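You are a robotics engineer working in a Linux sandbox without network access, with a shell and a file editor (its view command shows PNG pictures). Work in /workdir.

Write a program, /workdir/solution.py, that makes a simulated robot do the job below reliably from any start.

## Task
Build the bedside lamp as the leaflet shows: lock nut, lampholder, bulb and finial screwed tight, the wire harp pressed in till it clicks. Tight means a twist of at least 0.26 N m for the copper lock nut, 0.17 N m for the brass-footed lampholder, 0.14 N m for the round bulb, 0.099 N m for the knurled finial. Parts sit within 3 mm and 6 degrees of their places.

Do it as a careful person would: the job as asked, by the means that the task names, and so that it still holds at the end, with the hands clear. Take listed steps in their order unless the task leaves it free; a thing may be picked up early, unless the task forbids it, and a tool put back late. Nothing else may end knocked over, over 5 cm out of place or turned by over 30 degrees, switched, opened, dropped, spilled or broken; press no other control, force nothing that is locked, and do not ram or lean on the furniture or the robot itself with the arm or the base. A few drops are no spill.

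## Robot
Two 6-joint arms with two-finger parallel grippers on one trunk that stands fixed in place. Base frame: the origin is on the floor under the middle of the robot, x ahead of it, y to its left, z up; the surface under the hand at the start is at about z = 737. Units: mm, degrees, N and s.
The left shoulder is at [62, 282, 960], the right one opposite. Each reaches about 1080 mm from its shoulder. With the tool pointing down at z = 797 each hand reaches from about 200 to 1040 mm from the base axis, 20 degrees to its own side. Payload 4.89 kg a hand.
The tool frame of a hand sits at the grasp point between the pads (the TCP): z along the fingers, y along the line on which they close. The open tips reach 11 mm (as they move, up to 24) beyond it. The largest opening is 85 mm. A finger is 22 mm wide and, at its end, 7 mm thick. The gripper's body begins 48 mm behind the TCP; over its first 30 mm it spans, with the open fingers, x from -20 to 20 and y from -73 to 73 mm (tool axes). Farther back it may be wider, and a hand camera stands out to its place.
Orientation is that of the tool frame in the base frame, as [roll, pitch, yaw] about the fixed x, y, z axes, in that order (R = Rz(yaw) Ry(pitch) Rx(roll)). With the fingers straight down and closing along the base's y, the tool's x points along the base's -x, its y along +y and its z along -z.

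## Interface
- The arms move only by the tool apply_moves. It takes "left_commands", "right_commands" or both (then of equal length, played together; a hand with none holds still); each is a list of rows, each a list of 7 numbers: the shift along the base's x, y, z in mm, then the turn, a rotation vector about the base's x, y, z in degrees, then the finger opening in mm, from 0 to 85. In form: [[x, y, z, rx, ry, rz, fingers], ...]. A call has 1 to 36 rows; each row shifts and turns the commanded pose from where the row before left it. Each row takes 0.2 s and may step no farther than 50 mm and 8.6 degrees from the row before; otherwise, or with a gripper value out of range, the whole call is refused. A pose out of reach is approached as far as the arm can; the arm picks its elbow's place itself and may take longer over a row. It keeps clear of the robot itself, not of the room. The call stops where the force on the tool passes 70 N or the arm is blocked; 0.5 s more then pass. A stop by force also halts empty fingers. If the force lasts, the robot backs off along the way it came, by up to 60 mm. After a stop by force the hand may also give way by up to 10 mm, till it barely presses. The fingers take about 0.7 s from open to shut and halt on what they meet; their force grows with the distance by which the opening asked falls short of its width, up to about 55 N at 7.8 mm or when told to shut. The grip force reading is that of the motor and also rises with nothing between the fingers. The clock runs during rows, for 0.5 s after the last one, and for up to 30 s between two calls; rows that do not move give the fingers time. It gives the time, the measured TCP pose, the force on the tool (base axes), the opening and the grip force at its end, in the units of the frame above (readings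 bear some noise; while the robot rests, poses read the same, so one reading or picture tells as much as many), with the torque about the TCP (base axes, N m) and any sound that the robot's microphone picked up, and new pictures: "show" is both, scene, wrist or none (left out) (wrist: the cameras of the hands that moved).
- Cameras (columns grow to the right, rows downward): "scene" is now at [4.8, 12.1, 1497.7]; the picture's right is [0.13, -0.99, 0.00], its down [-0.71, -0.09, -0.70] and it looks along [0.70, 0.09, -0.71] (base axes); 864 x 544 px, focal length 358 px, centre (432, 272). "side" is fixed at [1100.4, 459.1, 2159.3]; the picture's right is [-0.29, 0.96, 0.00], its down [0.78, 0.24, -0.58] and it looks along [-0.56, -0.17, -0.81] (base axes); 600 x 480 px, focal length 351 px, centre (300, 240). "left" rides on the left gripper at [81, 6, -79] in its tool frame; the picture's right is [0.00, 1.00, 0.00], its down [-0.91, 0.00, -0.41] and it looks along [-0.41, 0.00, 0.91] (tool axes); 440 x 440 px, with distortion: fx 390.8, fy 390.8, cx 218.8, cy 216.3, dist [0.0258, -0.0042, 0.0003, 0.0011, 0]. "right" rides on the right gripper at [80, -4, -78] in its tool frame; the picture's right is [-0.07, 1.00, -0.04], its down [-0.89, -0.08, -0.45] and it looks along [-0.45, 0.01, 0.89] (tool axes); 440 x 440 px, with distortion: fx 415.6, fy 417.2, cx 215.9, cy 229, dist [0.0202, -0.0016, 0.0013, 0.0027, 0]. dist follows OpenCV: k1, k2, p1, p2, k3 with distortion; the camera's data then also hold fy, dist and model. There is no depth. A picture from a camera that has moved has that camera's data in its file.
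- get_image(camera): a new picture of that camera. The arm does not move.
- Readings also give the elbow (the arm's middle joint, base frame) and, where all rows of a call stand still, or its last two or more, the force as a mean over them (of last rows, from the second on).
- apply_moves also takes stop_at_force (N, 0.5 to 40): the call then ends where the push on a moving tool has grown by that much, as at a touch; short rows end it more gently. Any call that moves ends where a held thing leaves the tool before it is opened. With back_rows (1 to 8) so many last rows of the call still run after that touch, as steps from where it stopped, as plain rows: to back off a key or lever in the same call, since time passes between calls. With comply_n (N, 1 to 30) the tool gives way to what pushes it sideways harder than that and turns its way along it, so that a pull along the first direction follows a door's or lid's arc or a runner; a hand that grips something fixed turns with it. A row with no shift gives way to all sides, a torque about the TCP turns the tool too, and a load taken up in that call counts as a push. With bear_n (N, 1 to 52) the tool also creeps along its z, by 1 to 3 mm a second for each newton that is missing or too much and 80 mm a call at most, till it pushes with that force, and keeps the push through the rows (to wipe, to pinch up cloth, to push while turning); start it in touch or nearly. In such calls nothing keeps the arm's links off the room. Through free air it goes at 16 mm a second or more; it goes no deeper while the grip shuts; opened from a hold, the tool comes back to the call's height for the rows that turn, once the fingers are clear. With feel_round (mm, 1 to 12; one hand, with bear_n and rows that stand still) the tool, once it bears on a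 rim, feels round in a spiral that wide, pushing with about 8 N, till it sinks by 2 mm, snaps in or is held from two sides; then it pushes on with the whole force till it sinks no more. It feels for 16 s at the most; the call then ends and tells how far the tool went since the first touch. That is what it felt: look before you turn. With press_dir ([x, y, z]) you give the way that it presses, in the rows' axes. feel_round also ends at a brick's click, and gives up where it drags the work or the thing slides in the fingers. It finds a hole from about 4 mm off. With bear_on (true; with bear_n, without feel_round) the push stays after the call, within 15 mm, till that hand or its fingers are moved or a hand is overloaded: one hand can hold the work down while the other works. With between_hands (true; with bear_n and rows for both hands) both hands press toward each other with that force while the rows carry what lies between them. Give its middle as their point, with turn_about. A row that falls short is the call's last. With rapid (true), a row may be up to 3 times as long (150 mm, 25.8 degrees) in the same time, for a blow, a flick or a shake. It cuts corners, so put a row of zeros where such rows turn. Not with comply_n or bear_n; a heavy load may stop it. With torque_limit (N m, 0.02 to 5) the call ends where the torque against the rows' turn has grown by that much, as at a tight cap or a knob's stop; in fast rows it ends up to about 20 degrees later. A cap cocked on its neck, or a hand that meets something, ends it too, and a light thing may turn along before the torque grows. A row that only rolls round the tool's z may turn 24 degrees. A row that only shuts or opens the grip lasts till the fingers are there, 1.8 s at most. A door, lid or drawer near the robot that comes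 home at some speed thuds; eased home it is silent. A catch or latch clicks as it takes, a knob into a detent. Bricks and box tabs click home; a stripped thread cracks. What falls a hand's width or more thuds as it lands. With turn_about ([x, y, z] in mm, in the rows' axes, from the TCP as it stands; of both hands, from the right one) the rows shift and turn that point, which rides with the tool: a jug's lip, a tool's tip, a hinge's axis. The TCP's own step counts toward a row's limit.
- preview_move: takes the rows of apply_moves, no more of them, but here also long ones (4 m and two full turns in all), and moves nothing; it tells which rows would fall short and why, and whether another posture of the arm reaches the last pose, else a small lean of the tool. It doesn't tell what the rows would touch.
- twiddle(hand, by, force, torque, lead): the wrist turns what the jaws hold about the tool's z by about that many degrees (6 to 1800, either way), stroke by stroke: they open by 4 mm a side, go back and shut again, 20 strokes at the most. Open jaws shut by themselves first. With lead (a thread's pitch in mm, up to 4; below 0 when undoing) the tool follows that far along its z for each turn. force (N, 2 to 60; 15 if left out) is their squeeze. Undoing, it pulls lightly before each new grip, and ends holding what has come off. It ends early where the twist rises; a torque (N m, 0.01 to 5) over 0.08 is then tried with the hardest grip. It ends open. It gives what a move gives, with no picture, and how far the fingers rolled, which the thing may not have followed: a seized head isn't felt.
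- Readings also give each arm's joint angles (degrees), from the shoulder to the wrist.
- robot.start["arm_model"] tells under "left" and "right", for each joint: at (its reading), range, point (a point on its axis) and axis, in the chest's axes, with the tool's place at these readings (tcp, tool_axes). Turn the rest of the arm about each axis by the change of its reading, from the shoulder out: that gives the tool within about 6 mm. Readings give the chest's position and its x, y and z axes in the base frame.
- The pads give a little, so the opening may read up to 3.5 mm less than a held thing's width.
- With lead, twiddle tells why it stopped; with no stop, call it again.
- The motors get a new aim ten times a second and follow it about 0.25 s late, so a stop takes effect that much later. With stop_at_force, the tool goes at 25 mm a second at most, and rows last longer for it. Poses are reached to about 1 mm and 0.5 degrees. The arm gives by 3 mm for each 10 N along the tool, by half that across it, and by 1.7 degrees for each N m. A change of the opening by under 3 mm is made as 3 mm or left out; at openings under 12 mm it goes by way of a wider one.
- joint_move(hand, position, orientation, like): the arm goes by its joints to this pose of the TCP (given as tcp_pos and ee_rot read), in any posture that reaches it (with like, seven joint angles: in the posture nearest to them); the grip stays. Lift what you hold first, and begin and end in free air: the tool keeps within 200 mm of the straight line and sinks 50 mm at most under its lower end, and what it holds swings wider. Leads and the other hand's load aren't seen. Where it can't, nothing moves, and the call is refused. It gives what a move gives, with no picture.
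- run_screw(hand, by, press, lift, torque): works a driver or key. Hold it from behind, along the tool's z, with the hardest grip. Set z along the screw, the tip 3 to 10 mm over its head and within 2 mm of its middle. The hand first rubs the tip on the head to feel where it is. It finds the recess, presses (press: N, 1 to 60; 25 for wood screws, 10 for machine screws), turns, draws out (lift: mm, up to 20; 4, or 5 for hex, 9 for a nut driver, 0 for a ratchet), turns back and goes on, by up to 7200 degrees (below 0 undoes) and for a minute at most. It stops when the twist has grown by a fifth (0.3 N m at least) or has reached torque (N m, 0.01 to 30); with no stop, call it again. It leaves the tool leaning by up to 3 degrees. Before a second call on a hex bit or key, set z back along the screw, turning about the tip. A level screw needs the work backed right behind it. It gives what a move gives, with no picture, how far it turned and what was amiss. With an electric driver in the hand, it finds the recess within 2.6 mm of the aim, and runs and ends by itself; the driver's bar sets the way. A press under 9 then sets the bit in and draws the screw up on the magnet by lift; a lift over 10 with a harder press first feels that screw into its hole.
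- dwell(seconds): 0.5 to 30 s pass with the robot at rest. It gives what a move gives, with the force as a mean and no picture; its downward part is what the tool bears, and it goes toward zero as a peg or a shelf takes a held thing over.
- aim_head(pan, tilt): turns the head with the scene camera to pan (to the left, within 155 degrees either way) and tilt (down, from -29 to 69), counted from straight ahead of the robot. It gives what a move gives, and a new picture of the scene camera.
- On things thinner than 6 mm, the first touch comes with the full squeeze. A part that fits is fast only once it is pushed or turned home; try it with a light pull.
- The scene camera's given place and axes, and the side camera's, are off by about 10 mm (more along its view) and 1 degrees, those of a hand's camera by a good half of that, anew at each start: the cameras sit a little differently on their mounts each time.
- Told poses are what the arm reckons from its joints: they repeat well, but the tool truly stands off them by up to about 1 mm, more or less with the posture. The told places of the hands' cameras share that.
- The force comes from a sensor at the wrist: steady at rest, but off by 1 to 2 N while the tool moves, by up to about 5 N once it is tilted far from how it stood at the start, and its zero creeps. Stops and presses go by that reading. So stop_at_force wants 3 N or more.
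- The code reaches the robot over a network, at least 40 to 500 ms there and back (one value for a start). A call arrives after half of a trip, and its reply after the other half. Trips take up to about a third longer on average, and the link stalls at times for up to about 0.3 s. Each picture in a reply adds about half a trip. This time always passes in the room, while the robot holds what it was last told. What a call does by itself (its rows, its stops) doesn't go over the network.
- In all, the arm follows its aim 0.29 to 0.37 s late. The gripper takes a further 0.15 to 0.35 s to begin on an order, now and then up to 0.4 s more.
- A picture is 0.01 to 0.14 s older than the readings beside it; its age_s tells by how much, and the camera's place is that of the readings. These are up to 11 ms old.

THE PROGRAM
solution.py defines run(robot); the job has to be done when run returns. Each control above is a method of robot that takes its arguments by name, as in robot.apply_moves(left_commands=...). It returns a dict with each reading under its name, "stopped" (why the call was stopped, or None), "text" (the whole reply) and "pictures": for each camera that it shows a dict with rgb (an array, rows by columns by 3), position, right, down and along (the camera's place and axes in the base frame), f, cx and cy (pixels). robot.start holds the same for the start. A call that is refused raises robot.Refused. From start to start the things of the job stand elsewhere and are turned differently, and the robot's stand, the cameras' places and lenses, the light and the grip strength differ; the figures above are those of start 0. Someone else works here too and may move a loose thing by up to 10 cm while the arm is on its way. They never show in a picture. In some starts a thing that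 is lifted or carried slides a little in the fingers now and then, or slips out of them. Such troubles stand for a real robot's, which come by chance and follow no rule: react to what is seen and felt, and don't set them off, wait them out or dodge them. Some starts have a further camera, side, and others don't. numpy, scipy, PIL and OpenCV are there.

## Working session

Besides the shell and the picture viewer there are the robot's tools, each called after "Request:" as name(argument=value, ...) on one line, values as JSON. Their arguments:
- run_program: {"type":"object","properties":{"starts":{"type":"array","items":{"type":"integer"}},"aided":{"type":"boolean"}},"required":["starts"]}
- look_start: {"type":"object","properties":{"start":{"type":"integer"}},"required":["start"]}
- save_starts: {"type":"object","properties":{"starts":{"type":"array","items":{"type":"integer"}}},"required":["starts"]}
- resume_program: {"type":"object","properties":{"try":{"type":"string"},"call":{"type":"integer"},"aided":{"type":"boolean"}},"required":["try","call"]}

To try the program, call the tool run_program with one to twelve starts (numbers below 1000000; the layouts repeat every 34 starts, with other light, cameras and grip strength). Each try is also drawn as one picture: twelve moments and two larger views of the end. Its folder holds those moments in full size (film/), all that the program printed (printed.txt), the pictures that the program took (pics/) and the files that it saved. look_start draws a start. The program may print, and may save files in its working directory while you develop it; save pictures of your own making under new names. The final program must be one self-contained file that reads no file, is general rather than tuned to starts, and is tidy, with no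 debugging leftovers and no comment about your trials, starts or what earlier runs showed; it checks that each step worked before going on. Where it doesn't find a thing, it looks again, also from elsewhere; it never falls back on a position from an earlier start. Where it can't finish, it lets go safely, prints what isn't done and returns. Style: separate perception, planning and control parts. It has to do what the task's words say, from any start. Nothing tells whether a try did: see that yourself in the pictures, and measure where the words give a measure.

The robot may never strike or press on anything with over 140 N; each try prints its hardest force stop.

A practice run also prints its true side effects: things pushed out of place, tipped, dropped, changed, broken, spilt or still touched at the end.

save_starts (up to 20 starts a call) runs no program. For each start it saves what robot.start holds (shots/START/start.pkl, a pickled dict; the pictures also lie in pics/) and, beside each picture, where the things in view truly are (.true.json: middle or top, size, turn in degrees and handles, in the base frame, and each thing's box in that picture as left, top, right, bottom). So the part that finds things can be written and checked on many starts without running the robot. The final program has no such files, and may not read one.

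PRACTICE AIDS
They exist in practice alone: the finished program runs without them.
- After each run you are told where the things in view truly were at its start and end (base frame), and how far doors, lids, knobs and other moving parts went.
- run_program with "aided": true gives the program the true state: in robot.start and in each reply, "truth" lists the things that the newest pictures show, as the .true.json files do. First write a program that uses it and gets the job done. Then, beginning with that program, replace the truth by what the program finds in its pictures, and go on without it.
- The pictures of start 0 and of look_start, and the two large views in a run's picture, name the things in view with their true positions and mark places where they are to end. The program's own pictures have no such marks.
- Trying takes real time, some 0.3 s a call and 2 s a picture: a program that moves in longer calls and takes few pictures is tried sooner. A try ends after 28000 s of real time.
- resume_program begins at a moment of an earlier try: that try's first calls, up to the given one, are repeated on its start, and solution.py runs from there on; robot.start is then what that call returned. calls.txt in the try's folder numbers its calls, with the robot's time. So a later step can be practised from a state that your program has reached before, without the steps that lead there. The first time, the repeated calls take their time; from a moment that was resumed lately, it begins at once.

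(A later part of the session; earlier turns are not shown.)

```bash
cd /workdir && sed -n 401,721p src/20_perception.py
```

```text
        maps += [agreement(seen, paint) for paint in range(len(MATERIALS))]
        padded = np.pad(np.array(maps, 'f') * clear, ((0, 0), (self.PAD,) * 2, (self.PAD,) * 2))
        self.maps = padded[:, self.PAD:-self.PAD, self.PAD:-self.PAD]
        self.windows = np.lib.stride_tricks.sliding_window_view(padded, (self.TILE,) * 2, (1, 2))

    def blank(self, thing):
        """Leaves out what a known thing accounts for."""
        pixels = self.view.project(thing.points)[0]
        u, v = (pixels[self.view.shows(pixels)] / 2).round().astype(int).T
        taken = np.zeros(self.maps.shape[1:], np.uint8)
        taken[v, u] = 1
        self.maps[:self.DIRECTIONS] *= 1 - cv2.erode(cv2.dilate(taken, np.ones((5, 5))), np.ones((3, 3)))

    def tiles(self, kind):
        """Corners of the tiles that hold both edges and the kind's main colour."""
        paint = np.bincount(kind.shape.spots[:, 6].astype(int)).argmax()
        busy = cv2.dilate(cv2.blur(self.maps[:self.DIRECTIONS].max(0), (7, 7)), np.ones((5, 5)))
        hope = cv2.blur(self.maps[self.DIRECTIONS + paint], (5, 5)) * busy
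        return [np.array([u, v]) for v in range(0, hope.shape[0], self.TILE) for u in range(0, hope.shape[1], self.TILE)
                if hope[v:v + self.TILE, u:u + self.TILE].max() > 0.17]

    def guesses(self, kind, scene, tilts):
        """The best match, with its merit, in each tile that shows a wanted part of the table."""
        view, found = self.view, []
        things = [Thing(kind, Pose(R=R), scene.scale).resting(Z * scene.table) for R in resting_axes(kind, tilts)]
        for corner in self.tiles(kind):
            spot = view.on_level(2 * corner + self.TILE, things[0].middle[2])[0] * [1, 1, 0]
            if scene.may_hold_parts(spot, 70):
                found.append(max((self.match(thing.at(thing.pose.shifted(spot)), corner) for thing in things),
                                 key=first))
        return [(merit, thing) for merit, thing in found if merit > 0.03 and scene.may_hold_parts(thing.middle)]

    def match(self, thing, corner):
        view = self.view
        edges = facing_edges(thing, view)
        sight = unit(thing.pose.inverse(view.pose.p))
        edges = edges[evenly(length(edges[:, 3:6] - np.outer(edges[:, 3:6] @ sight, sight)), 64)]
        points, areas, paints = facing_skin(thing, view)
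        chosen = evenly(areas, 20)
        ends = thing.place(np.vstack([edges[:, :3], edges[:, :3] + edges[:, 3:6]]))
        pixels = view.project(np.vstack([ends, points[chosen]]))[0]
        along = pixels[64:128] - pixels[:64]
        layers = np.round(np.arctan2(-along[:, 0], along[:, 1]) / np.pi * self.DIRECTIONS).astype(int) % self.DIRECTIONS
        u, v = np.clip(np.round(pixels / 2).astype(int) - self.TILE // 2 + self.PAD, 0, min(self.windows.shape[1:3]) - 1).T
        merit = (self.windows[layers, v[:64], u[:64]].mean(0)
                 * self.windows[self.DIRECTIONS + paints[chosen], v[128:], u[128:]].mean(0))
        slide = 2 * (np.array(np.unravel_index(merit.argmax(), merit.shape))[::-1] - self.TILE // 2)
        anchor = np.median(ends, axis=0)
        shift = view.on_level(view.project(anchor[None])[0] + slide, anchor[2])[0] - anchor
        return merit.max(), thing.at(thing.pose.shifted(shift))


def resting_freedom(thing):
    """The ways in which a thing that rests on the table can be placed."""
    tilt = (20 if thing.kind.rolls else 1.5) if thing.lying else 0
    return Freedom((6, 6, 4 if tilt > 5 else 0.5), (tilt, tilt, 15 if thing.lying or thing.kind.period else 0),
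                   pivot=thing.handle if thing.kind.rolls else None)


def best_roll(sight, thing, table):
    """A sphere turned about its centre till its cap or bore lies where the pictures are busy."""
    views = sorted(sight.of(thing), key=lambda pair: -Outline(thing, *pair).weights.sum())[:6]
    if not views:
        return thing

    def busy(guess):
        marks = [0.0]
        for view, covers in views:
            outline = Outline(guess, view, covers)
            narrow = (length(outline.edges[:, :2]) < 6) & (outline.edges[:, 2] < GLOBE_CENTRE)
            if narrow.sum() > 8:
                energy = np.percentile(sum(outline.slopes(np.arange(-2.0, 3)))[narrow].max(1), 35)
                marks.append(energy / (energy + 6))
        return sum(marks) / len(marks)

    directions = [turn(Z * yaw) @ turn(X * tilt) @ Z for tilt in thing.kind.rolls
                  for yaw in np.arange(0, 360, 9 / max(np.sin(np.radians(tilt)), 0.01))]
    guesses = [thing.at(thing.pose.turned(swing(thing.pose.axis, axis), thing.handle)) for axis in directions]
    guesses = [guess for guess in guesses if guess.pose.p[2] > table - 3] or [thing]
    return sight.fit(max(guesses, key=busy), Freedom((2, 2, 2), (5, 5, 5), pivot=thing.handle), (3, 1.5))


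class Search:
    """Looks through some views for things that rest on the table, beside those already known."""

    def __init__(self, views, known):
        self.sight = Sight(views)
        self.scanners = [Scanner(view) for view in views if view.pose.axis[2] < -0.7]
        for thing in known:
            self.claim(thing)

    def claim(self, thing):
        self.sight.others.append(thing)
        for scanner in self.scanners:
            scanner.blank(thing)

    def find(self, kind, scene, tilts, freedom=None):
        """The likeliest thing of this kind in the views, with its score; (0, None) if there is none."""
        guesses = [guess for scanner in self.scanners for guess in scanner.guesses(kind, scene, tilts)]
        taken = self.sight.others + [thing for thing in scene.mistaken if thing.kind is kind]
        guesses = [guess for guess in guesses if not any(overlap(guess[1], other) for other in taken)]
        score, found = 0, None
        for rank, starts in enumerate(itertools.islice(gather(guesses, 20 if freedom else 7), 9)):
            if rank > 2 and score > SURE:
                break
            for start in starts:
                thing = self.sight.fit(start, freedom or resting_freedom(start), (9, 5, 2.5, 1.5)[not freedom:])
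                score, found = max((score, found), (self.sight.score(thing), thing), key=first)
        if found and kind.rolls and any(tilts):
            found = best_roll(self.sight, found, scene.table)
        return score, found


def gather(guesses, within):
    """Groups of unlike guesses for one place, the place with the most votes first."""
    guesses = sorted(guesses, key=first, reverse=True)
    while guesses:
        votes = np.array([merit for merit, _ in guesses]) ** 2
        centres = np.array([thing.handle if thing.kind.rolls else thing.middle for _, thing in guesses])
        apart = cdist(centres, centres)
        gaps = apart[((apart < within) @ votes + votes).argmax()]
        starts = []
        for (_, thing), gap in zip(guesses, gaps):
            if gap < within and all(length(thing.pose.p - other.pose.p) > 2.5 or not np.allclose(thing.pose.R, other.pose.R)
                                    for other in starts):
                starts.append(thing)
        yield starts[:4]
        guesses = [guess for guess, gap in zip(guesses, gaps) if gap > within + 3]


def harp_in(block, sight):
    """The harp that stands in one end of the block, with its score."""
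    fits = []
    for yaw in (0, 180):
        pose = block.pose @ Pose(R=turn(Z * yaw)) @ Pose(np.array(HARP_IN_BLOCK) * block.scale)
        fits.append(sight.fit(Thing(KINDS['harp'], pose, block.scale), Freedom((2, 2, 1), (2, 2, 2), pivot=pose.p)))
    return max(((sight.score(thing), thing) for thing in fits), key=first)


def find_leaflet(spots, table):
    """The leaning sheet on which most of the spots lie, a little oversized, or None."""
    spots = spots[(spots[:, 2] > table + 15) & (spots[:, 2] < table + LEAFLET_LENGTH)]
    if len(spots) < 30:
        return None
    a, b, c = spots[np.random.default_rng(0).integers(len(spots), size=(3, 200))]
    normals = unit(np.cross(b - a, c - a))
    on = abs(spots @ normals.T - (a * normals).sum(1)) < 4 * (length(normals) > 0.5)
    spots = spots[on[:, on.sum(0).argmax()]]
    spots = spots[length(spots - np.median(spots, axis=0)) < LEAFLET_LENGTH]
    middle = spots.mean(0)
    normal = np.linalg.svd(spots - middle, full_matrices=False)[2][2]
    normal *= np.sign(normal[2])
    across = unit(np.cross(Z, normal))
    up = np.cross(normal, across)
    low, high = np.percentile((spots - middle) @ across, [1, 99])
    foot = middle + across * (low + high) / 2 + up * (table - middle[2]) / max(up[2], 0.3)
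    half = (high - low) / 2 + 30
    sheet = Shape(box((-half, 0, -3), (half, LEAFLET_LENGTH, 0), 'white'))
    return Thing(Kind('leaflet', sheet), Pose(foot, np.c_[across, up, normal]), 1.0)


def adjust(camera, views, things, known):
    """Fits the camera's mount together with the places of upright things, the table's height and
    the kit's scale; returns the last two."""
    things = list(things)
    sights = [Sight(views, [other for other in known if other is not thing]) for thing in things]
    spread = np.r_[[2] * 3, np.radians([0.3] * 3), 5, 0.03, [3] * (2 * len(things))]
    moved = np.zeros(len(spread))
    for reach in (3.5, 2.5, 1.5, 1.5):
        rows = []
        for i, (thing, sight) in enumerate(zip(things, sights)):
            for outline in (Outline(thing, view, covers) for view, covers in sight.of(thing)):
                if len(outline.points) > 5:
                    eye, pull, (gaps, trust) = outline.view.pose, outline.pull(), outline.gaps(reach)
                    own = np.zeros((len(pull), len(things), 2))
                    own[:, i] = pull[:, :2]
                    rows.append(np.c_[-pull @ eye.R, np.cross(pull, outline.points - eye.p) @ eye.R, pull[:, 2],
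                                      ((outline.points - thing.pose.p) * pull).sum(1), own.reshape(len(pull), -1),
                                      gaps, trust * outline.weights / np.sqrt(outline.weights.sum() + 100)])
        if not rows:
            break
        rows = np.vstack(rows)
        step = robust_step(rows[:, :-2] * spread, rows[:, -2], rows[:, -1], reach / 2.5, moved)
        moved += step
        step = step * spread
        camera.mount = camera.mount @ Pose(step[:3], turn(np.degrees(step[3:6])))
        things = [Thing(thing.kind, thing.pose.shifted(np.r_[shift, step[6]]), thing.scale * (1 + step[7]))
                  for thing, shift in zip(things, step[8:].reshape(-1, 2))]
    return things[0].pose.p[2], things[0].scale


def overlap(a, b):
    """Whether the two things would stand in each other."""
    if length(a.middle - b.middle) > a.reach + b.reach:
        return False
    small, large = sorted((a, b), key=lambda thing: thing.reach)
    depth = cv2.pointPolygonTest(large.footprint, tuple(small.middle[:2]), True)
    return depth > (14 if KINDS['bulb'] in (a.kind, b.kind) else -2)


class Scene:
    """What is known of the table: the loose parts, the lamp as far as it is built and the fixtures."""

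    def __init__(self):
        self.table, self.scale = 737, 0.975  # first guesses, till they are measured
        self.leaflet = self.block = self.lamp = None
        self.loose = []
        self.mistaken = []  # finds that a close look did not bear out
        self.area = None  # outline of the place that the kit took up when it was first seen
        self.site = None  # where the lamp is about to be moved
        self.waiting_arm = None  # posture of an arm that holds something aside

    def things(self, *without):
        return [thing for thing in (self.leaflet, self.block, self.lamp, *self.loose) if thing and thing not in without]

    def may_hold_parts(self, point, margin=0):
        """Whether the point is within reach and before this kit's leaflet, not by a neighbour's."""
        if self.leaflet:
            across, _, before = self.leaflet.pose.inverse(point)
            if abs(across) > 470 + margin or (before < -margin - 15 and abs(across) < self.leaflet.reach / 2):
                return False
        return 420 - margin < point[0] < 1150 + margin

    def swap(self, old, new):
        self.loose = [thing for thing in self.loose if thing is not old] + ([new] if new else [])

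    def refine(self, by_camera):
        """Settles the cameras' mounts, the table's height and the kit's scale, and fits everything anew."""
        standing = [self.lamp] + [thing for thing in self.loose if not thing.lying and thing.kind.period != 180]
        table, scale = np.mean([adjust(camera, views, standing, self.things()) for camera, views in by_camera.items()], 0)
        views = [view for own in by_camera.values() for view in own]

        def anew(thing):
            start = Thing(thing.kind, thing.pose.shifted(Z * (table - self.table)), scale / APPARENT_SCALE)
            return Sight(views, self.things(thing)).fit(start, resting_freedom(thing))

        self.lamp, self.block, *self.loose = [anew(thing) for thing in (self.lamp, self.block, *self.loose)]
        self.table, self.scale = table, scale / APPARENT_SCALE

    def on_lamp(self, kind, height, yaw=0.0):
        """A part of this kind on the lamp's axis, at a nominal height."""
        place = np.r_[self.lamp.pose.p[:2], self.lamp.pose.p[2] + height * self.scale]
        return Thing(kind, Pose(place, self.lamp.pose.R @ turn(Z * yaw)), self.scale)

    def lamp_with(self, kind, height, axes):
        """The lamp with one more part. The first part that isn't round gives the lamp its heading."""
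        lamp = self.lamp
        pose = lamp.pose if lamp.kind.period else Pose(lamp.pose.p, turn(Z * bearing(axes[:, 0])))
        part = kind.shape.solid(Pose(Z * height, turn(Z * bearing(pose.R.T @ axes[:, 0]))))
        return Thing(replace(lamp.kind, shape=Shape(lamp.shape.solid(), part), period=lamp.kind.period or kind.period),
                     pose, lamp.scale)


def sight_resting(sight, thing):
    """The thing as it is seen to rest at about the place expected, or None if it isn't there."""
    backing, seen = sight.track(thing, resting_freedom(thing))
    return seen if backing > BACKED and sight.hue(seen) > 0.3 else None


def comes_to_rest(thing, table):
    """How a part that is let go on the table ends: one that leans a little rocks upright on its lowest point."""
    if thing.tilt > 35:
        return thing
    pose = thing.pose.turned(swing(thing.pose.axis, Z), thing.points[thing.points[:, 2].argmin()])
    return thing.at(Pose(np.r_[pose.p[:2], table], pose.R))


def find_on_lamp(sight, scene, step):
    """The step's part at the height on the lamp that the views bear out best, with its score."""
    kind = step.kind
    heights = np.arange(step.seat, step.entry + 2, 2.0)
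    yaws = {'harp': (0,), 'shade': (30, 90), 'saddle': range(0, 180, 5)}.get(kind.name, (0,))
    guesses = [scene.on_lamp(kind, height, yaw) for height in heights for yaw in yaws]
    part = max(guesses, key=lambda guess: sight.backing(guess) * sight.hue(guess))
    sway = 3 if kind.name in ('harp', 'shade') else 0.5
    part = sight.fit(part, Freedom((0.7, 0.7, 2), (sway, sway, 8 if kind.period else 0), pivot=part.place(Z * part.shape.height)))
    return sight.backing(part) * sight.hue(part), part


def sits_right(scene, step, part, home=False):
    """Whether the part is down where it should be once it is set on, or screwed home."""
    return part.tilt < 7 and part.pose.p[2] < scene.on_lamp(step.kind, step.seat if home else step.landing).pose.p[2] + 3


def centre_on_lamp(sight, scene, part):
    """The part on the lamp, placed by fitting both together; the lamp's place is updated too."""
    both = scene.lamp_with(part.kind, (part.pose.p[2] - scene.lamp.pose.p[2]) / scene.scale, part.pose.R)
    scene.lamp = scene.lamp.at(locate_lamp(sight, both)[1].pose)
    part = part.at(Pose(np.r_[scene.lamp.pose.p[:2], part.pose.p[2]]))
    return sight.fit(part, Freedom((0.5, 0.5, 1)))


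def lamp_freedom(lamp):
    return Freedom((4, 4, 0.7), (0, 0, 8 if lamp.kind.period else 0), pivot=lamp.pose.p)


def locate_lamp(sight, lamp):
    """The lamp fitted to the views, however its saddle has turned, with its backing."""
    backing, lamp = sight.track(lamp, lamp_freedom(lamp), good=0.3, tries=6)
    if lamp.kind.period:
        turned = max((lamp.at(lamp.pose @ Pose(R=turn(Z * yaw))) for yaw in range(-90, 90, 6)), key=sight.backing)
        turned = sight.fit(turned, lamp_freedom(lamp))
        return max((backing, lamp), (sight.backing(turned), turned), key=first)
    return backing, lamp


def locate_held(views, held):
    """The pose in the hand of what it holds, with its backing.

    One camera tells little of the distance, so that stays near what was expected unless the thing
    has visibly slid.
    """
    sight = Sight(view.from_tool() for view in views)
    ray = unit((held.handle - sight.views[0].pose.p) * [1, 0, 1])
    axes = np.c_[np.cross(Y, ray), Y, ray]
    sway = 5 if held.kind.rolls or held.kind.period else 0.7
    backing, found = sight.track(held, Freedom((3, 1.2, 2), (sway, 7, sway), 0.005, axes, held.handle))
    slid = (found.handle - held.handle) @ axes
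    if abs(slid[0]) < 1.2 and abs(slid[2]) < 3:
        found = found.at(found.pose.shifted(-0.7 * slid[2] * ray))
    return backing, found
```

```bash
cd /workdir && cat src/30_planning.py
```

```text
# ======================================================================================
# Planning
# ======================================================================================

FINGER_ROOM = 11  # by how much the fingers open beyond a part's width
HOVER = 45  # how far above a grasp the hand stops to look
WORKING_REACH = 765  # from a shoulder, within which a hand can point straight down over the whole lamp
ROLL_LIMIT = 165  # how far the wrist is rolled either way


def parking(hand):
    return Pose(shoulder(hand) + [420, 40 * SIDES[hand], 130], tool_axes(0))


def nearer_hand(point):
    return min(SIDES, key=lambda hand: length(point - shoulder(hand)))


def other_hand(hand):
    return next(name for name in SIDES if name != hand)


def reach_of(spots):
    """Distances of spots from the nearer and from the farther shoulder."""
    return np.sort([length(spots[..., :2] - shoulder(hand)[:2]) for hand in SIDES], axis=0)


def gap_between(spheres, others):
    return (cdist(spheres[:, :3], others[:, :3]) - spheres[:, 3:] - others[:, 3]).min()


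class Terrain:
    """A height map of the table. A hand that is clear of it can also come and go straight up."""

    CELL, ORIGIN, SIZE = 2.0, np.array([350.0, -650.0]), np.array([500, 750])
    MARGINS = (2, 4, 8, 14, 22, LINK_RADIUS + 6)  # the grades of clearance, and the one for the arm's links
    ROOMY = 3  # the grade wanted on the way
    NEIGHBOURS = 150  # how high the things beside the kit are taken to be

    def __init__(self, scene, *without):
        self.table, self.waiting_arm = scene.table, scene.waiting_arm
        heights = np.full(self.SIZE, -1e3, 'f')
        for thing in scene.things(*without):
            np.maximum.at(heights, self.cells(thing.points), thing.points[:, 2].astype('f'))
        maps = []
        for inner, margin in zip((0, *self.MARGINS), self.MARGINS):
            size = 2 * round((margin - inner) / self.CELL) + 1
            heights = cv2.dilate(heights, cv2.getStructuringElement(cv2.MORPH_ELLIPSE, (size, size)))
            maps.append(heights + margin - 1.5)
        self.maps = np.dstack(maps)
        self.across, self.sides = Y, np.array([-1e4, 1e4])
        if scene.area is not None:
            self.across = scene.block.pose.R[:, 0]
            self.sides = np.percentile(scene.area[:, 0] @ self.across[:2], [0, 100])

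    def cells(self, points):
        return tuple(np.clip(((points[:, :2] - self.ORIGIN) / self.CELL).astype(int), 0, self.SIZE - 1).T)

    @cached_property
    def _distances(self):
        return cv2.distanceTransform((self.maps[..., 0] < 0).astype(np.uint8), cv2.DIST_L2, 5) * self.CELL

    def room(self, spots):
        """The distance from each spot to the nearest thing."""
        return self._distances[self.cells(spots)]

    def grade(self, points):
        """How many of the margins all these points keep."""
        return (self.maps[self.cells(points)] < points[:, 2:]).all(0).sum()

    def clearance(self, stance, opening):
        """The grade of an arm's clearance (0 if it touches), and how far it reaches out low over the neighbours."""
        fingers, body = stance.tool(finger_points(round(opening))), stance.tool(HAND_POINTS)
        lowest = min(fingers[:, 2].min(), body[:, 2].min() - 2.5, stance.links[:, 2].min() - self.MARGINS[-1])
        if lowest < self.table or self.grade(stance.links) < len(self.MARGINS):
            return 0, 0
        points = np.vstack([fingers, body, *(stance.links + (side * self.across - Z) * 40 for side in (-1, 1))])
        low = points[points[:, 2] < self.table + self.NEIGHBOURS] @ self.across
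        beyond = max(self.sides[0] - low.min(initial=1e4), low.max(initial=-1e4) - self.sides[1], 0)
        return max(min(self.grade(fingers), self.grade(body) - 1), 0), beyond

    def cost(self, hand, tool, opening, rise=HOVER + 10):
        """How awkward it is to work at this pose and to come to it from above; infinite if it can't be done."""
        stance = posture(hand, tool)
        above = stance and posture(hand, tool.shifted(Z * rise))
        grade, beyond = self.clearance(stance, opening) if above else (0, 0)
        if not grade or (self.waiting_arm and gap_between(above.spheres, self.waiting_arm.spheres) < 50):
            return np.inf
        joints = np.array([stance.joints, above.joints])
        spare = np.minimum(joints - JOINT_RANGE[:, 0], JOINT_RANGE[:, 1] - joints).min(0)
        return ((40, 18, 7, 2, 0)[grade - 1] + 5 * np.sqrt(max(beyond - 20, 0)) + np.maximum(14 - spare, 0).sum()
                + 0.02 * abs(stance.joints[5]))


def way_points(hand, start, goal, table):
    """Poses by which a way from the start to the goal may lead."""
    poses = [parking(hand).shifted([90, -SIDES[hand] * inward, rise]) for inward, rise in ((50, 0), (220, 70))]
    for pose, other in ((start, goal), (goal, start)):
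        poses += [pose.shifted(Z * rise) for rise in (20, 45, 80, 120, 160, 200, 250, 320, 390)
                  if pose.p[2] + rise < table + 500]
        inward = unit((shoulder(hand) * [1, 0.3, 1] - pose.p) * [1, 1, 0])
        poses += [Pose(np.r_[(pose.p + inward * back)[:2], table + height], axes)
                  for back, height in ((-60, 260), (25, 150), (70, 220), (70, 350), (140, 280), (200, 400))
                  for axes in (pose.R, tool_axes(tool_yaw(pose)))]
        poses.append(Pose(np.r_[(pose.p + other.p)[:2] / 2, max(pose.p[2], other.p[2])], pose.R))
    return [pose for pose in poses if posture(hand, pose)]


def plan_route(terrain, hand, start, goal, opening, load, other_arm, roomy=True):
    """The legs of a short way between two poses that keeps clear of everything, or None.

    The load is given in the tool's frame, the other arm as spheres. Where it can, the way also keeps
    off the neighbours' things and above parts that may have been moved unseen.
    """
    cargo = load.points[::max(1, len(load.points) // 500)] if load else np.zeros((1, 3))

    def clear(stance):
        grade, beyond = terrain.clearance(stance, opening)
        carried = stance.tool(cargo)
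        grade = min(grade, terrain.grade(carried) - 1)
        if roomy:
            return grade >= terrain.ROOMY and beyond < 30 and carried[:, 2].min() > terrain.table + 70
        return grade >= terrain.ROOMY - 1

    def passable(leg):
        last = None
        for share in np.linspace(0, 1, int(leg.steps(14, 6)) + 2):
            stance = posture(hand, leg.at(share), slack=3)
            if not stance or (last and abs(stance.joints - last.joints).max() > 60):
                return False
            if gap_between(stance.spheres, other_arm) < (0 if leg.plumb else 15) or not (leg.plumb or clear(stance)):
                return False
            last = stance
        return True

    def connect(a, b):
        direct = Leg(a, b)
        other_way_round = [] if direct.plumb else [Leg(a, b, direct.spin - np.copysign(360, direct.spin))]
        return next(filter(passable, [direct, *other_way_round]), None)

    def effort(i, j):
        return Leg(nodes[i], nodes[j]).steps(1, 0.2) + 0.2 * length(nodes[i].p - nodes[j].p)

    nodes = [start, goal, *way_points(hand, start, goal, terrain.table)]
    ways = {0: []}
    remaining = [effort(i, 1) for i in range(len(nodes))]
    queue = [(effort(0, j) + remaining[j], 0, j) for j in range(1, len(nodes))]
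    heapq.heapify(queue)
    while queue and 1 not in ways:
        total, i, j = heapq.heappop(queue)
        leg = j not in ways and connect(nodes[i], nodes[j])
        if leg:
            ways[j] = ways[i] + [leg]
            for k in set(range(len(nodes))) - set(ways):
                heapq.heappush(queue, (total - remaining[j] + 60 + effort(j, k) + remaining[k], j, k))
    if roomy and 1 not in ways:
        return plan_route(terrain, hand, start, goal, opening, load, other_arm, roomy=False)
    return ways.get(1)


@dataclass
class Grasp:
    """A way to take a part: where the tool closes, and how the part then lies in the tool's frame."""
    hand: str
    thing: Thing
    hold: Hold
    tool: Pose
    held: Thing
    skew: float = 0  # by how much the closing fingers turn the part
    cost: float = 0

    @property
    def width(self):
        return self.hold.width * self.thing.scale

    @property
    def opening(self):
        return min(self.width + FINGER_ROOM + 0.45 * self.skew, WIDE_OPEN)

    @property
    def lean(self):
        """The angle between the hand and the part's axis."""
        return angle_between(self.held.pose.axis, -Z)

    @property
    def nudges(self):
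        """Whether it is only good for turning the part to a better heading."""
        return self.skew > 8

    def tool_for(self, pose):
        """The tool pose that brings the part to this pose."""
        return pose @ self.held.pose.inverse


@dataclass
class Move:
    """A grasp, and where to set the part down if it can't go straight on the lamp."""
    grasp: Grasp
    goal: Pose = None


PAD_ACROSS, PAD_DEPTHS = np.arange(-10, 10.1, 1), np.arange(1, 20, 0.5)
PAD_SPOTS = np.array([(x, 0, -depth) for x in PAD_ACROSS for depth in PAD_DEPTHS])


def place_pads(thing, hold, axes, table):
    """The tool pose that lays most of the hold well inside the pads, and how firm that is (0 to 1).

    The pads stay off the table and off the rest of the part, and above its underside so that it can be set down.
    """
    centre, half = thing.place(hold.ends.mean(0)), hold.width * thing.scale / 2
    contact = PAD_SPOTS[:, None] + (thing.place(np.linspace(*hold.ends, 9)) - centre) @ axes
    firmness = np.sqrt(np.clip(np.minimum(PAD_HALF - abs(contact[..., 0]), -contact[..., 2]) / 6, 0, 1)).mean(1)
    outside = half + FINGER_ROOM / 2 + PAD_THICK
    corners = np.array([(x, y, 0) for x in (-PAD_HALF, PAD_HALF) for y in (-outside, outside)])
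    corners = centre + (corners - PAD_SPOTS[:, None]) @ axes.T
    underside = -2.5 if thing.kind.perches and thing.lying else 1.3
    allowed = (corners[..., 2].min(1) > table + 1.3) & (((corners - thing.pose.p) @ thing.pose.axis).min(1) > underside)
    x, y, z = ((thing.points[length(thing.points - centre) < outside + 25] - centre) @ axes).T
    swept = (abs(y) > half + 2) & (abs(y) < outside + 7)
    under_pad = abs(x[swept] + PAD_ACROSS[:, None]) < PAD_HALF + 1.5
    allowed &= (PAD_DEPTHS < np.where(under_pad, z[swept], 99).min(1, initial=99)[:, None] - 1.3).ravel()
    best = np.argmax((firmness - 0.003 * length(PAD_SPOTS)) * allowed)
    return Pose(centre - axes @ (PAD_SPOTS[best] + Z * fingertip(2 * half)), axes), firmness[best] * allowed[best]


def make_grasp(hand, thing, hold, axes, table, most_skew=90):
    """The grasp with the hand in these axes, or None if the pads get no good hold."""
    start, end = thing.place(hold.ends)
    squared = end - start - axes[:, 1] * (axes[:, 1] @ (end - start))
    skew = angle_between(end - start, squared) if length(squared) > 1 else 90
    sphere = thing.kind.rolls and thing.lying
    if skew > (60 if sphere else most_skew):
        return None
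    settled = thing if sphere else thing.at(thing.pose.turned(swing(end - start, squared), (start + end) / 2))
    tool, firmness = place_pads(settled, hold, axes, table)
    held = thing.at(tool.inverse @ settled.pose)
    behind_fingers = held.place(Z * hold.ends[0, 2])[0] < -15
    cost = hold.cost + 60 * (1 - firmness) + 50 * abs(axes[2, 1]) + 0.4 * skew + 30 * behind_fingers
    return Grasp(hand, thing, hold, tool, held, 0 if sphere else skew, cost) if firmness > 0.3 else None


def regrasp(grasp, thing, table):
    """The same grasp on the part as it has been seen since, or None."""
    if thing.pose.axis @ grasp.thing.pose.axis < 0:
        thing = thing.flipped()
    column = 2 if thing.lying else 0
    spin = bearing(thing.pose.R[:, column]) - bearing(grasp.thing.pose.R[:, column])
    return make_grasp(grasp.hand, thing, grasp.hold, turn(Z * spin) @ grasp.tool.R, table)


def plan_grasps(scene, thing, hands=tuple(SIDES), cramped=False):
    """The best grasp for each hand and each way the part can lie in it, the best first.

    Only for a part that is hemmed in are hands tried that close askew.
    """
    terrain, best = Terrain(scene, thing), {}
    askew = cramped and thing.lying
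    yaws = bearing(thing.pose.R[:, 2 if thing.lying else 0]) + np.arange(0, 360, 7.5 if cramped else 15)
    for yaw, tilt, side in itertools.product(yaws, range(-60, 56, 5), (0, -10, 10, -20, 20) if askew else (0,)):
        axes = turn(heading(yaw) * side) @ tool_axes(yaw, tilt)
        reaching = [hand for hand in hands if posture(hand, Pose(thing.handle - 20 * axes[:, 2], axes), slack=15)]
        for hold in thing.kind.holds if reaching else ():
            grasp = make_grasp(None, thing, hold, axes, scene.table, 46 if askew and not side else 8)
            for hand in reaching if grasp else ():
                lie = np.round(grasp.held.pose.R[:, 0 if thing.kind.period else 2:] * 12)
                key = (hand, hold, grasp.nudges, *lie.ravel())
                cost = grasp.cost + terrain.cost(hand, grasp.tool, grasp.opening)
                if cost < (best[key].cost if key in best else np.inf):
                    best[key] = replace(grasp, hand=hand, cost=cost)
    grasps = sorted(best.values(), key=lambda grasp: grasp.cost)
    if not grasps and not cramped:
        return plan_grasps(scene, thing, hands, cramped=True)
    return [grasp for grasp in grasps if not grasp.nudges] or grasps[:1]


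def saddle_heading(scene):
    """The heading of the saddle at which the hand that brings the harp can lean in the harp's plane."""
    return bearing(scene.lamp.pose.p - shoulder(nearer_hand(scene.block.middle)) * [1, 0.7, 1])


def plan_seating(scene, terrain, step, grasp):
    """The best heading of the part on the lamp, with its cost."""
    kind = step.kind
    rise = (scene.lamp.shape.height - step.landing) * scene.scale + 25
    options = []
    for yaw in {'harp': (0, 180), 'shade': range(30, 360, 60)}.get(kind.name, range(0, 360, 15)):
        pose = scene.on_lamp(kind, step.landing, yaw).pose
        tool = grasp.tool_for(pose)
        cost = terrain.cost(grasp.hand, tool.shifted(Z * 2), grasp.width + FINGER_ROOM, rise)
        if kind.name == 'saddle':
            cost += 0.4 * abs(wrap(bearing(pose.R[:, 0]) - saddle_heading(scene), 180))
        if kind.perches and cost < np.inf:
            cost += 2 * abs(wound(grasp.hand, tool) + ROLL_LIMIT - 20)
        options.append((cost, yaw))
    return min(options)


def wound(hand, tool):
    """How far the wrist is rolled in the sense that tightens."""
    return -SIDES[hand] * posture(hand, tool, slack=180).joints[5]


def plan_mounting(scene, step, grasps):
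    """The best of the grasps with which the part can go straight on the lamp, or None."""
    terrain = Terrain(scene, grasps[0].thing)
    least, best = np.inf, None
    for grasp in grasps:
        if grasp.cost < least and grasp.lean < (3 if step.kind.perches else 100):
            cost = grasp.cost + plan_seating(scene, terrain, step, grasp)[0] + 0.1 * grasp.lean
            least, best = min((least, best), (cost, Move(grasp)), key=first)
    return best


def table_spots(scene, inset):
    """A grid of spots that lie so far inside the area in which the kit was laid out."""
    low, high = scene.area[:, 0].min(0), scene.area[:, 0].max(0)
    grid = itertools.product(*(np.arange(a, b, 10.0) for a, b in zip(low, high)))
    return np.array([(*xy, scene.table) for xy in grid if cv2.pointPolygonTest(scene.area, xy, True) > inset])


def free_spots(scene, terrain, radius, count=8):
    """Roomy spots that the hand nearer to the lamp can reach from above, off the lamp's way; the best first."""
    spots = table_spots(scene, 30)
    lane = np.linspace(scene.lamp.pose.p, scene.lamp.pose.p if scene.site is None else scene.site, 16)
    room = np.minimum(terrain.room(spots), cdist(spots, lane).min(1) - FOOT_RADIUS) - radius
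    builder = nearer_hand(lane[-1])
    to_builder = length((spots - shoulder(builder))[:, :2])
    merit = (np.minimum(room, 70) - 0.6 * np.maximum(to_builder - 840, 0) - 0.15 * np.maximum(reach_of(spots)[1] - 880, 0)
             - 0.8 * np.maximum(190 - length(spots - lane[-1]), 0))
    chosen = []
    for i in sorted(np.flatnonzero(room > 12), key=lambda k: -merit[k]):
        if all(length(spots[i] - other) > 40 for _, other in chosen):
            cost = min(terrain.cost(builder, Pose(spots[i] + Z * 26, tool_axes(yaw)), 35) for yaw in range(0, 360, 60))
            chosen.append((min(2 * cost, 150) - merit[i], spots[i]))
    return [spot for _, spot in sorted(chosen, key=first)[:count]]


def plan_set_down(terrain, spots, grasp, axes):
    """Poses in which the part can be set down tilted as in these axes, with their costs, the best first."""
    options = []
    for yaw in range(0, 360, 20):
        pose = grasp.held.at(Pose(R=turn(Z * yaw) @ axes)).resting(np.zeros(3)).pose
        for rank, spot in enumerate(spots):
            cost = terrain.cost(grasp.hand, grasp.tool_for(pose.shifted(spot + Z * 2)), grasp.width + FINGER_ROOM)
            options.append((cost + 2 * rank + 0.01 * abs(wrap(yaw)), pose.shifted(spot)))
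    return sorted((option for option in options if option[0] < np.inf), key=first)


def plan_turning(scene, grasps):
    """A move that leaves the part nearer to upright, or None.

    A lying part is stood up, leaning so little that it rocks upright; an inverted one is laid on its side.
    """
    thing = grasps[0].thing
    terrain = Terrain(scene, thing)
    spots = free_spots(scene, terrain, thing.reach, 5)
    least, best = np.inf, None
    for tilt, grasp in itertools.product((0, 8, 16, 24) if thing.tilt < 135 else (85,), grasps):
        up = grasp.held.pose.axis
        own = grasp.cost + (tilt if thing.tilt < 135 else 0)
        if own < least and abs(up[1]) < 0.2 and tilt < grasp.lean < tilt + 76:
            axes = swing(turn(unit(np.cross(up, -Z)) * tilt) @ up, Z) @ grasp.held.pose.R
            for cost, goal in plan_set_down(terrain, spots, grasp, axes)[:1]:
                least, best = min((least, best), (own + cost, Move(grasp, goal)), key=first)
    return best


def plan_shifting(scene, grasps, suits=lambda scene, part: True):
    """A move that takes the part, lying as it does, to a free spot and a heading that suit, or None."""
    if grasps and grasps[0].nudges:
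        return Move(grasps[0])
    for hand in dict.fromkeys(grasp.hand for grasp in grasps):
        for grasp in [grasp for grasp in grasps if grasp.hand == hand][:2]:
            thing, tried = grasp.thing, []
            terrain = Terrain(scene, thing)
            spots = free_spots(scene, terrain, length(thing.footprint[:, 0] - thing.middle[:2]).max())
            for _, goal in plan_set_down(terrain, spots, grasp, thing.pose.R):
                if len(tried) < 8 and all(length(goal.p - other.p) > 90 or (
                        thing.lying and angle_between(goal.axis, other.axis) > 50) for other in tried):
                    tried.append(goal)
                    after, part = copy.copy(scene), thing.at(goal)
                    after.swap(thing, part)
                    if suits(after, part):
                        return Move(grasp, goal)
    return None


def plan_part(scene, step, thing):
    """The next move that brings a part nearer to its place on the lamp, or None."""
    def progress(state, grasps):
        if not grasps or grasps[0].nudges:
            return None
        return plan_mounting(state, step, grasps) or (plan_turning(state, grasps) if thing.tilt > 40 else None)

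    grasps = plan_grasps(scene, thing)
    return progress(scene, grasps) or plan_shifting(scene, grasps, lambda state, part: progress(state, plan_grasps(state, part)))


def plan_harp_aside(scene, harp, thing):
    """How one hand can hold the harp out of the way while the other fetches a part from beside it.

    Gives the harp's move and the part's, or None.
    """
    without = copy.copy(scene)
    without.swap(harp, None)
    terrain = Terrain(without)
    spots = sorted(free_spots(without, terrain, 10, 20), key=lambda spot: -length(spot - thing.middle))
    for hand in sorted(SIDES, key=lambda name: length(thing.middle - shoulder(name))):
        helper = other_hand(hand)
        without.waiting_arm = None
        if not plan_grasps(without, thing, [hand]):
            continue
        spots.sort(key=lambda spot: -SIDES[helper] * spot[1])
        for grasp in plan_grasps(scene, harp, [helper])[:2]:
            for _, goal in plan_set_down(terrain, [spot + Z * 6 for spot in spots[:6]], grasp, harp.pose.R)[:12:3]:
                without.waiting_arm = posture(helper, grasp.tool_for(goal), slack=5)
                waiting = copy.copy(without)
                waiting.swap(None, harp.at(goal))
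                move = plan_shifting(waiting, plan_grasps(waiting, thing, [hand]))
                if move:
                    return Move(grasp, goal), move
    return None


def plan_site(scene):
    """A spot for the lamp within a hand's working reach, and the parts that are in the way; or None, []."""
    lamp, radius = scene.lamp, FOOT_RADIUS * scene.scale
    parts = [thing for thing in scene.loose if thing.kind.name != 'harp']
    fixtures = Terrain(scene, lamp, *parts)
    spots = table_spots(scene, radius - 15) if scene.site is None else scene.site[None]
    options = [(np.inf, None, [])]
    for spot, near, far in zip(spots, *reach_of(spots)):
        lane = np.linspace(lamp.pose.p, spot, 24)
        room = fixtures.room(lane) - radius
        if near < WORKING_REACH - 8 and far < 960 and room[-1] > 25 and room.min() > min(6, room[0] - 2):
            gaps = {part: cdist(lane[:, :2], part.footprint[:, 0]).min(1) - radius for part in parts}
            in_way = [part for part, gap in gaps.items() if gap.min() < min(8, gap[0] - 1)
                      or gap[-1] < (65 if part.lying or part.kind.perches or part.kind.name == 'saddle' else 28)]
            cost = 0.4 * max(far - 850, 0) + 0.1 * length(spot - lamp.pose.p) + 0.5 * max(60 - room[-1], 0)
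            options.append((cost + sum(25 + part.reach for part in in_way), spot, in_way))
    return min(options, key=first)[1:]


def plan_sliding(scene, site):
    """The grasp on the lamp's rod with which it can be taken straight to the site, or None."""
    terrain, way = Terrain(scene, scene.lamp), (site - scene.lamp.pose.p) * [1, 1, 0]
    options = [(grasp.cost + 0.2 * grasp.lean + max(terrain.cost(grasp.hand, grasp.tool.shifted(way * share), grasp.opening)
                                                    for share in (0.25, 0.5, 0.75, 1)), grasp)
               for grasp in plan_grasps(scene, scene.lamp)]
    return min([(np.inf, None), *options], key=first)[1]


def plan_screwing(scene, part):
    """The grasp from straight above with which a part on the lamp is turned, with the wrist rolled to its middle."""
    hand = nearer_hand(part.middle)
    axes = tool_axes(wound(hand, Pose(part.handle + Z * 15, tool_axes(0))))
    return make_grasp(hand, part, part.kind.holds[0], axes, scene.table)


def plan_sightings(scene, grasp, part):
    """Two poses, to either side, from which the hand that holds the part over the lamp sees the lamp's top."""
    top = scene.lamp.place(Z * scene.lamp.shape.height)
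    over = grasp.tool_for(Pose(top + Z * 25, part.pose.R))
    ahead, aside = heading(tool_yaw(over)), heading(tool_yaw(over) + 90)
    poses = []
    for side in (-1, 1):
        options = [(angle_between(pose.inverse(top) - HAND_CAMERA, HAND_GAZE) - 0.6 * across + 0.1 * abs(along), pose)
                   for across, along in itertools.product((42, 25, 0), (-25, 0, 25, 50))
                   for pose in [over.shifted(aside * side * across + ahead * along)] if posture(grasp.hand, pose)]
        poses.append(min(options, key=first, default=(0, over))[1])
    return poses


def plan_looks(scene, target, distance, tilts, count):
    """Viewpoints of one hand on a target that lie well apart, as (hand, poses)."""
    terrain, hand = Terrain(scene), nearer_hand(target)
    chosen = []
    for more, tilt, yaw in itertools.product((0, 70, 140), tilts, (0, -35, 35, -70, 70)):
        axes = tool_axes(bearing(target - shoulder(hand)) + yaw, tilt)
        pose = Pose(target - axes @ (HAND_CAMERA + (distance + more) * HAND_GAZE), axes)
        stance = pose.p[2] > scene.table + 110 and posture(hand, pose)
        if stance and len(chosen) < count and all(length(pose(HAND_CAMERA) - other(HAND_CAMERA)) > 70 for other in chosen):
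            grade, beyond = terrain.clearance(stance, WIDE_OPEN)
            if grade > terrain.ROOMY and beyond < 20:
                chosen.append(pose)
    return hand, chosen


def survey_poses(hand, height):
    """Two rows of poses that look down on the hand's half of the table, then three that look across it."""
    side = SIDES[hand]
    rows = [(680, 50, -20, -9), (690, 195, 10, -10), (690, 345, -10, -10),
            (825, 345, -15, 0), (810, 195, 10, 0), (770, 65, -15, 3),
            (790, 290, -45, 25), (715, 40, 0, 30), (740, -30, 32, 18)]
    poses = []
    for x, y, yaw, tilt in rows:
        pose = Pose((x + 15 * side * (y < 100), 85 + side * y, height), tool_axes(side * yaw, tilt))
        poses += [nearer for back in range(0, 120, 15) for nearer in [pose.shifted(-X * back)] if posture(hand, nearer)][:1]
    return poses


def search_spots(scene):
    """Spots all over the kit's part of the table, counted from the block at its far right."""
    along = scene.block.pose.R[:, 0] * np.sign(scene.block.pose.R[1, 0])
    return [scene.block.pose.p + along * left + np.cross(along, Z) * ahead
            for left in (-60, 130, 320, 500) for ahead in (70, -90, -240)]
```

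```bash
cd /workdir && cat src/40_control.py
```

```text
# ======================================================================================
# Control
# ======================================================================================

TOUCH = 4  # the push at which a careful move stops
SPIRAL = [np.zeros(3)] + [heading(yaw) * radius for radius, count in ((1.6, 6), (3.2, 10))
                          for yaw in np.arange(count) * 360 / count]


class Snag(Exception):
    """Something did not go as planned; the job looks again and retries."""


class Arm:
    """One arm with its gripper and its camera. Moves are counted from the measured pose."""

    MOST_ROWS = 36

    def __init__(self, robot, readings, hand):
        self.robot, self.readings, self.hand = robot, readings, hand
        self.camera = Camera()
        self.fingers = WIDE_OPEN  # the opening asked for
        self.grasp = None  # how it holds what it carries

    def _read(self, name):
        return np.array(self.readings[f'{self.hand}_{name}'], float)

    @property
    def pose(self):
        return Pose(self._read('tcp_pos'), Rotation.from_euler('xyz', self._read('ee_rot'), degrees=True).as_matrix())

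    @property
    def opening(self):
        return float(np.clip(self._read('grip_width'), 0, WIDE_OPEN))

    @property
    def force(self):
        return self._read('contact_force')

    @property
    def twist(self):
        return self._read('wrist_torque')[2]

    @property
    def load(self):
        """What it carries, in the base frame."""
        return self.grasp and self.grasp.held.at(self.pose @ self.grasp.held.pose)

    def heard(self, sound):
        return any(sound in line for line in self.readings['text'].splitlines() if 'heard' in line)

    def look(self):
        picture = self.robot.get_image(camera=self.hand)['pictures'][self.hand]
        return View(picture, self.camera, self.pose, self.opening, self.load)

    def play(self, path, **limits):
        """Steps through the poses that follow the first, a row each; tells whether one of the limits stopped it."""
        steps = [[*(b.p - a.p), *turn_vector(b.R @ a.R.T)] for a, b in zip(path, path[1:])]
        steps = np.diff(np.round(np.cumsum(steps, 0), 1), axis=0, prepend=0)
        rows = np.round(np.c_[steps, np.full(len(steps), self.fingers)], 1).tolist()
        for start in range(0, len(rows), self.MOST_ROWS):
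            commands = {f'{self.hand}_commands': rows[start:start + self.MOST_ROWS]}
            self.readings.update(self.robot.apply_moves(**commands, **limits))
            reason = self.readings['stopped']
            if reason and 'asked' in reason:
                return True
            if reason:
                raise Snag(reason)
        return False

    def rest(self):
        self.play([self.pose] * 3)

    def set_fingers(self, opening):
        self.fingers = float(np.clip(opening, 0, WIDE_OPEN))
        self.play([self.pose] * 2)

    def holds(self, width):
        return abs(self.opening - width) < min(2.5 + 0.06 * width, 0.6 * width)

    def follow(self, legs, pace=1.0):
        """Runs along the legs, easing into and out of each."""
        path = [legs[0].start]
        for leg in legs:
            count = int(np.ceil(leg.steps((25 if leg.plumb else 42) * pace, 8 * pace)))
            speeds = np.r_[0.3, 0.7, np.ones(max(count - 2, 0)), 0.7, 0.3, 0]
            path += [leg.at(share) for share in np.cumsum(speeds) / speeds.sum()]
        self.play(path)
        if length(self.pose.p - path[-1].p) > 6:
            raise Snag('the arm fell short of a pose')

    def settle(self, goal):
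        """Makes a short move and corrects what is left of it."""
        for _ in range(3):
            leg = Leg(self.pose, goal)
            if leg.steps(0.3, 0.4) < 1:
                break
            self.play([*map(leg.at, np.linspace(0, 1, int(leg.steps(6, 4)) + 2)), goal])

    def shift(self, way):
        """Moves the aim, whether or not the tool is free to follow."""
        self.play([self.pose.shifted(way * share) for share in (*np.linspace(0, 1, int(length(way) / 4) + 2), 1, 1)])

    def feel(self, goal, slowly=4, force=TOUCH):
        """Moves straight to the goal, the last stretch slowly; tells whether it touched something first."""
        leg = Leg(self.pose, goal)
        distance = max(length(goal.p - leg.start.p), 0.1)
        marks = np.r_[np.arange(0, distance - slowly, 4.5), np.arange(max(distance - slowly, 0), distance, 1), distance]
        return self.play([*map(leg.at, marks / distance), goal], stop_at_force=force)

    def give(self, force):
        """The shift of the aim that adds this force to what the tool exerts, by the arm's springiness."""
        axis = self.pose.axis
        return 0.17 * (force + axis * (axis @ force))

    def roll(self, angle, rate, pitch=0.0, about=None, **limits):
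        """Turns clockwise, seen from above, by at most `rate` a row, sinking by the pitch for each turn."""
        start = self.pose
        about = start.p if about is None else about
        return self.play([start.turned(turn(-Z * done), about).shifted(-Z * pitch * done / 360)
                          for done in np.linspace(0, angle, int(abs(angle) / rate) + 2)], **limits)

    @property
    def wound(self):
        return wound(self.hand, self.pose)

    def close_on(self, grasp):
        """Comes down on a part from where it hovers and grips it."""
        self.settle(Pose(np.r_[grasp.tool.p[:2], self.pose.p[2]], grasp.tool.R))
        if self.feel(grasp.tool):
            short = self.pose.p[2] - grasp.tool.p[2]
            self.shift(Z * 2)
            if short > 2.5:
                raise Snag(f'the hand met something above the {grasp.thing.kind.name}')
        else:
            self.settle(grasp.tool)
        self.set_fingers(grasp.width - grasp.thing.kind.squeeze)
        if not grasp.nudges and not self.holds(grasp.width):
            self.set_fingers(grasp.opening)
            raise Snag(f'the fingers did not close on the {grasp.thing.kind.name}')
        self.grasp = grasp

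    def let_go(self):
        grasp, self.grasp = self.grasp, None
        self.set_fingers(grasp.opening)


def enter(arm, mouth, depth):
    """Feeds the held part in by this depth from the pose at which it meets its counterpart, feeling round if it must."""
    for offset in SPIRAL:
        tool = arm.grasp.tool_for(mouth.shifted(offset))
        arm.settle(tool.shifted(Z * 3))
        if not arm.feel(tool.shifted(-Z * depth), slowly=depth + 3) or arm.pose.p[2] < tool.p[2] - 0.7 * depth:
            return
        if arm.pose.p[2] > tool.p[2] + 2.5:
            mouth = mouth.shifted(Z * 1.5)
        arm.shift(Z * 3)
    raise Snag(f'the {arm.grasp.held.kind.name} does not go in')


def lower(arm, height):
    """Lowers the held part along what it is on till it rests at this height, yielding where it binds."""
    arm.rest()
    free = arm.force
    for _ in range(8):
        arm.feel(arm.pose.shifted(Z * (height - 2.5 - arm.load.pose.p[2])), slowly=7)
        if arm.load.pose.p[2] < height + 2:
            return
        arm.shift(-Z)
        arm.shift(Z + arm.give((arm.force - free) * [1, 1, 0]) + 0.4 * unit((arm.force - free) * [1, 1, 0]))


def press_till_click(arm, most=58):
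    """Presses the held part straight down, ever harder; tells whether it clicked."""
    arm.rest()
    free, clicked = arm.force, False
    for _ in range(25):
        push = free - arm.force
        if clicked or -push[2] > most:
            break
        arm.shift(arm.give(-Z * 5 - 0.6 * push * [1, 1, 0] * (-push[2] > 3)) if -push[2] > 2 else -Z * 1.5)
        clicked = arm.heard('snap') or arm.heard('click')
    arm.shift(arm.give(arm.force - free))
    return clicked


def start_thread(arm, mouth, thread):
    """Sets the held part on its thread and turns it under a light push; returns the turn that the thread took."""
    for offset in SPIRAL[:7]:
        tool = arm.grasp.tool_for(mouth.shifted(offset))
        arm.settle(tool.shifted(Z * 4))
        if not arm.feel(tool.shifted(-Z * 8), slowly=12):
            break
        arm.shift(-Z * 1.5)
        before, axis = arm.pose.p[2], arm.load.pose.p
        angle = ROLL_LIMIT - arm.wound
        arm.roll(angle, 8, thread.pitch, axis)
        sunk = before - arm.pose.p[2]
        arm.shift(Z * 1.5)
        if sunk > 0.5 * thread.pitch * angle / 360:
            return angle
        arm.shift(Z * 2)
        arm.roll(-angle, 8, thread.pitch, axis)
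    raise Snag(f'the thread does not take the {arm.grasp.held.kind.name}')


def tighten(arm, grasp, thread):
    """Turns a seated part on in small steps till it is well tight; returns the twist that it felt last.

    The hand leans on the lamp meanwhile, the more the higher the twist, so that the foot stays put.
    """
    wanted = 1.6 * thread.tight
    arm.set_fingers(grasp.width + 7)
    arm.roll(min(0, ROLL_LIMIT - 110 - arm.wound), 23)
    arm.rest()
    free, twist, turned = arm.twist, 0, 0
    arm.set_fingers(grasp.width - (6 if grasp.thing.kind.rolls else WIDE_OPEN))
    lean = Z * max(25 * (wanted - 0.17), 0)
    arm.shift(-lean)
    while twist < wanted and turned < (100 if twist > 0.06 else 45):
        step = np.clip((0.75 * thread.tight - twist) / 0.025, 0.5, 4)
        arm.roll(step, 4)
        turned, twist = turned + step, arm.twist - free
        if twist > wanted:
            arm.rest()
            twist = arm.twist - free + 0.01
    arm.shift(lean)
    return twist


def screw_down(arm, grasp, thread, expected):
    """Screws a part down stroke by stroke, slowly from two thirds of the expected turn on; returns the final twist."""
    turned = 0
    for _ in range(int(expected / (2 * ROLL_LIMIT)) + 7):
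        arm.set_fingers(grasp.width + 7)
        arm.roll(-ROLL_LIMIT - arm.wound, 23)
        arm.set_fingers(grasp.width - 4)
        if not arm.holds(grasp.width):
            raise Snag(f'the {grasp.thing.kind.name} is not between the fingers')
        pitch = thread.pitch * (turned < expected)
        quick = np.clip(0.67 * expected - turned, 0, 2 * ROLL_LIMIT)
        seated = any(arm.roll(angle, rate, pitch, torque_limit=0.08)
                     for angle, rate in ((quick, 23), (2 * ROLL_LIMIT - quick, 8)) if angle > 1)
        turned += arm.wound + ROLL_LIMIT
        twist = tighten(arm, grasp, thread) if seated else 0
        if twist > 1.3 * thread.tight:
            return twist
    raise Snag(f'the {grasp.thing.kind.name} does not get tight')
```

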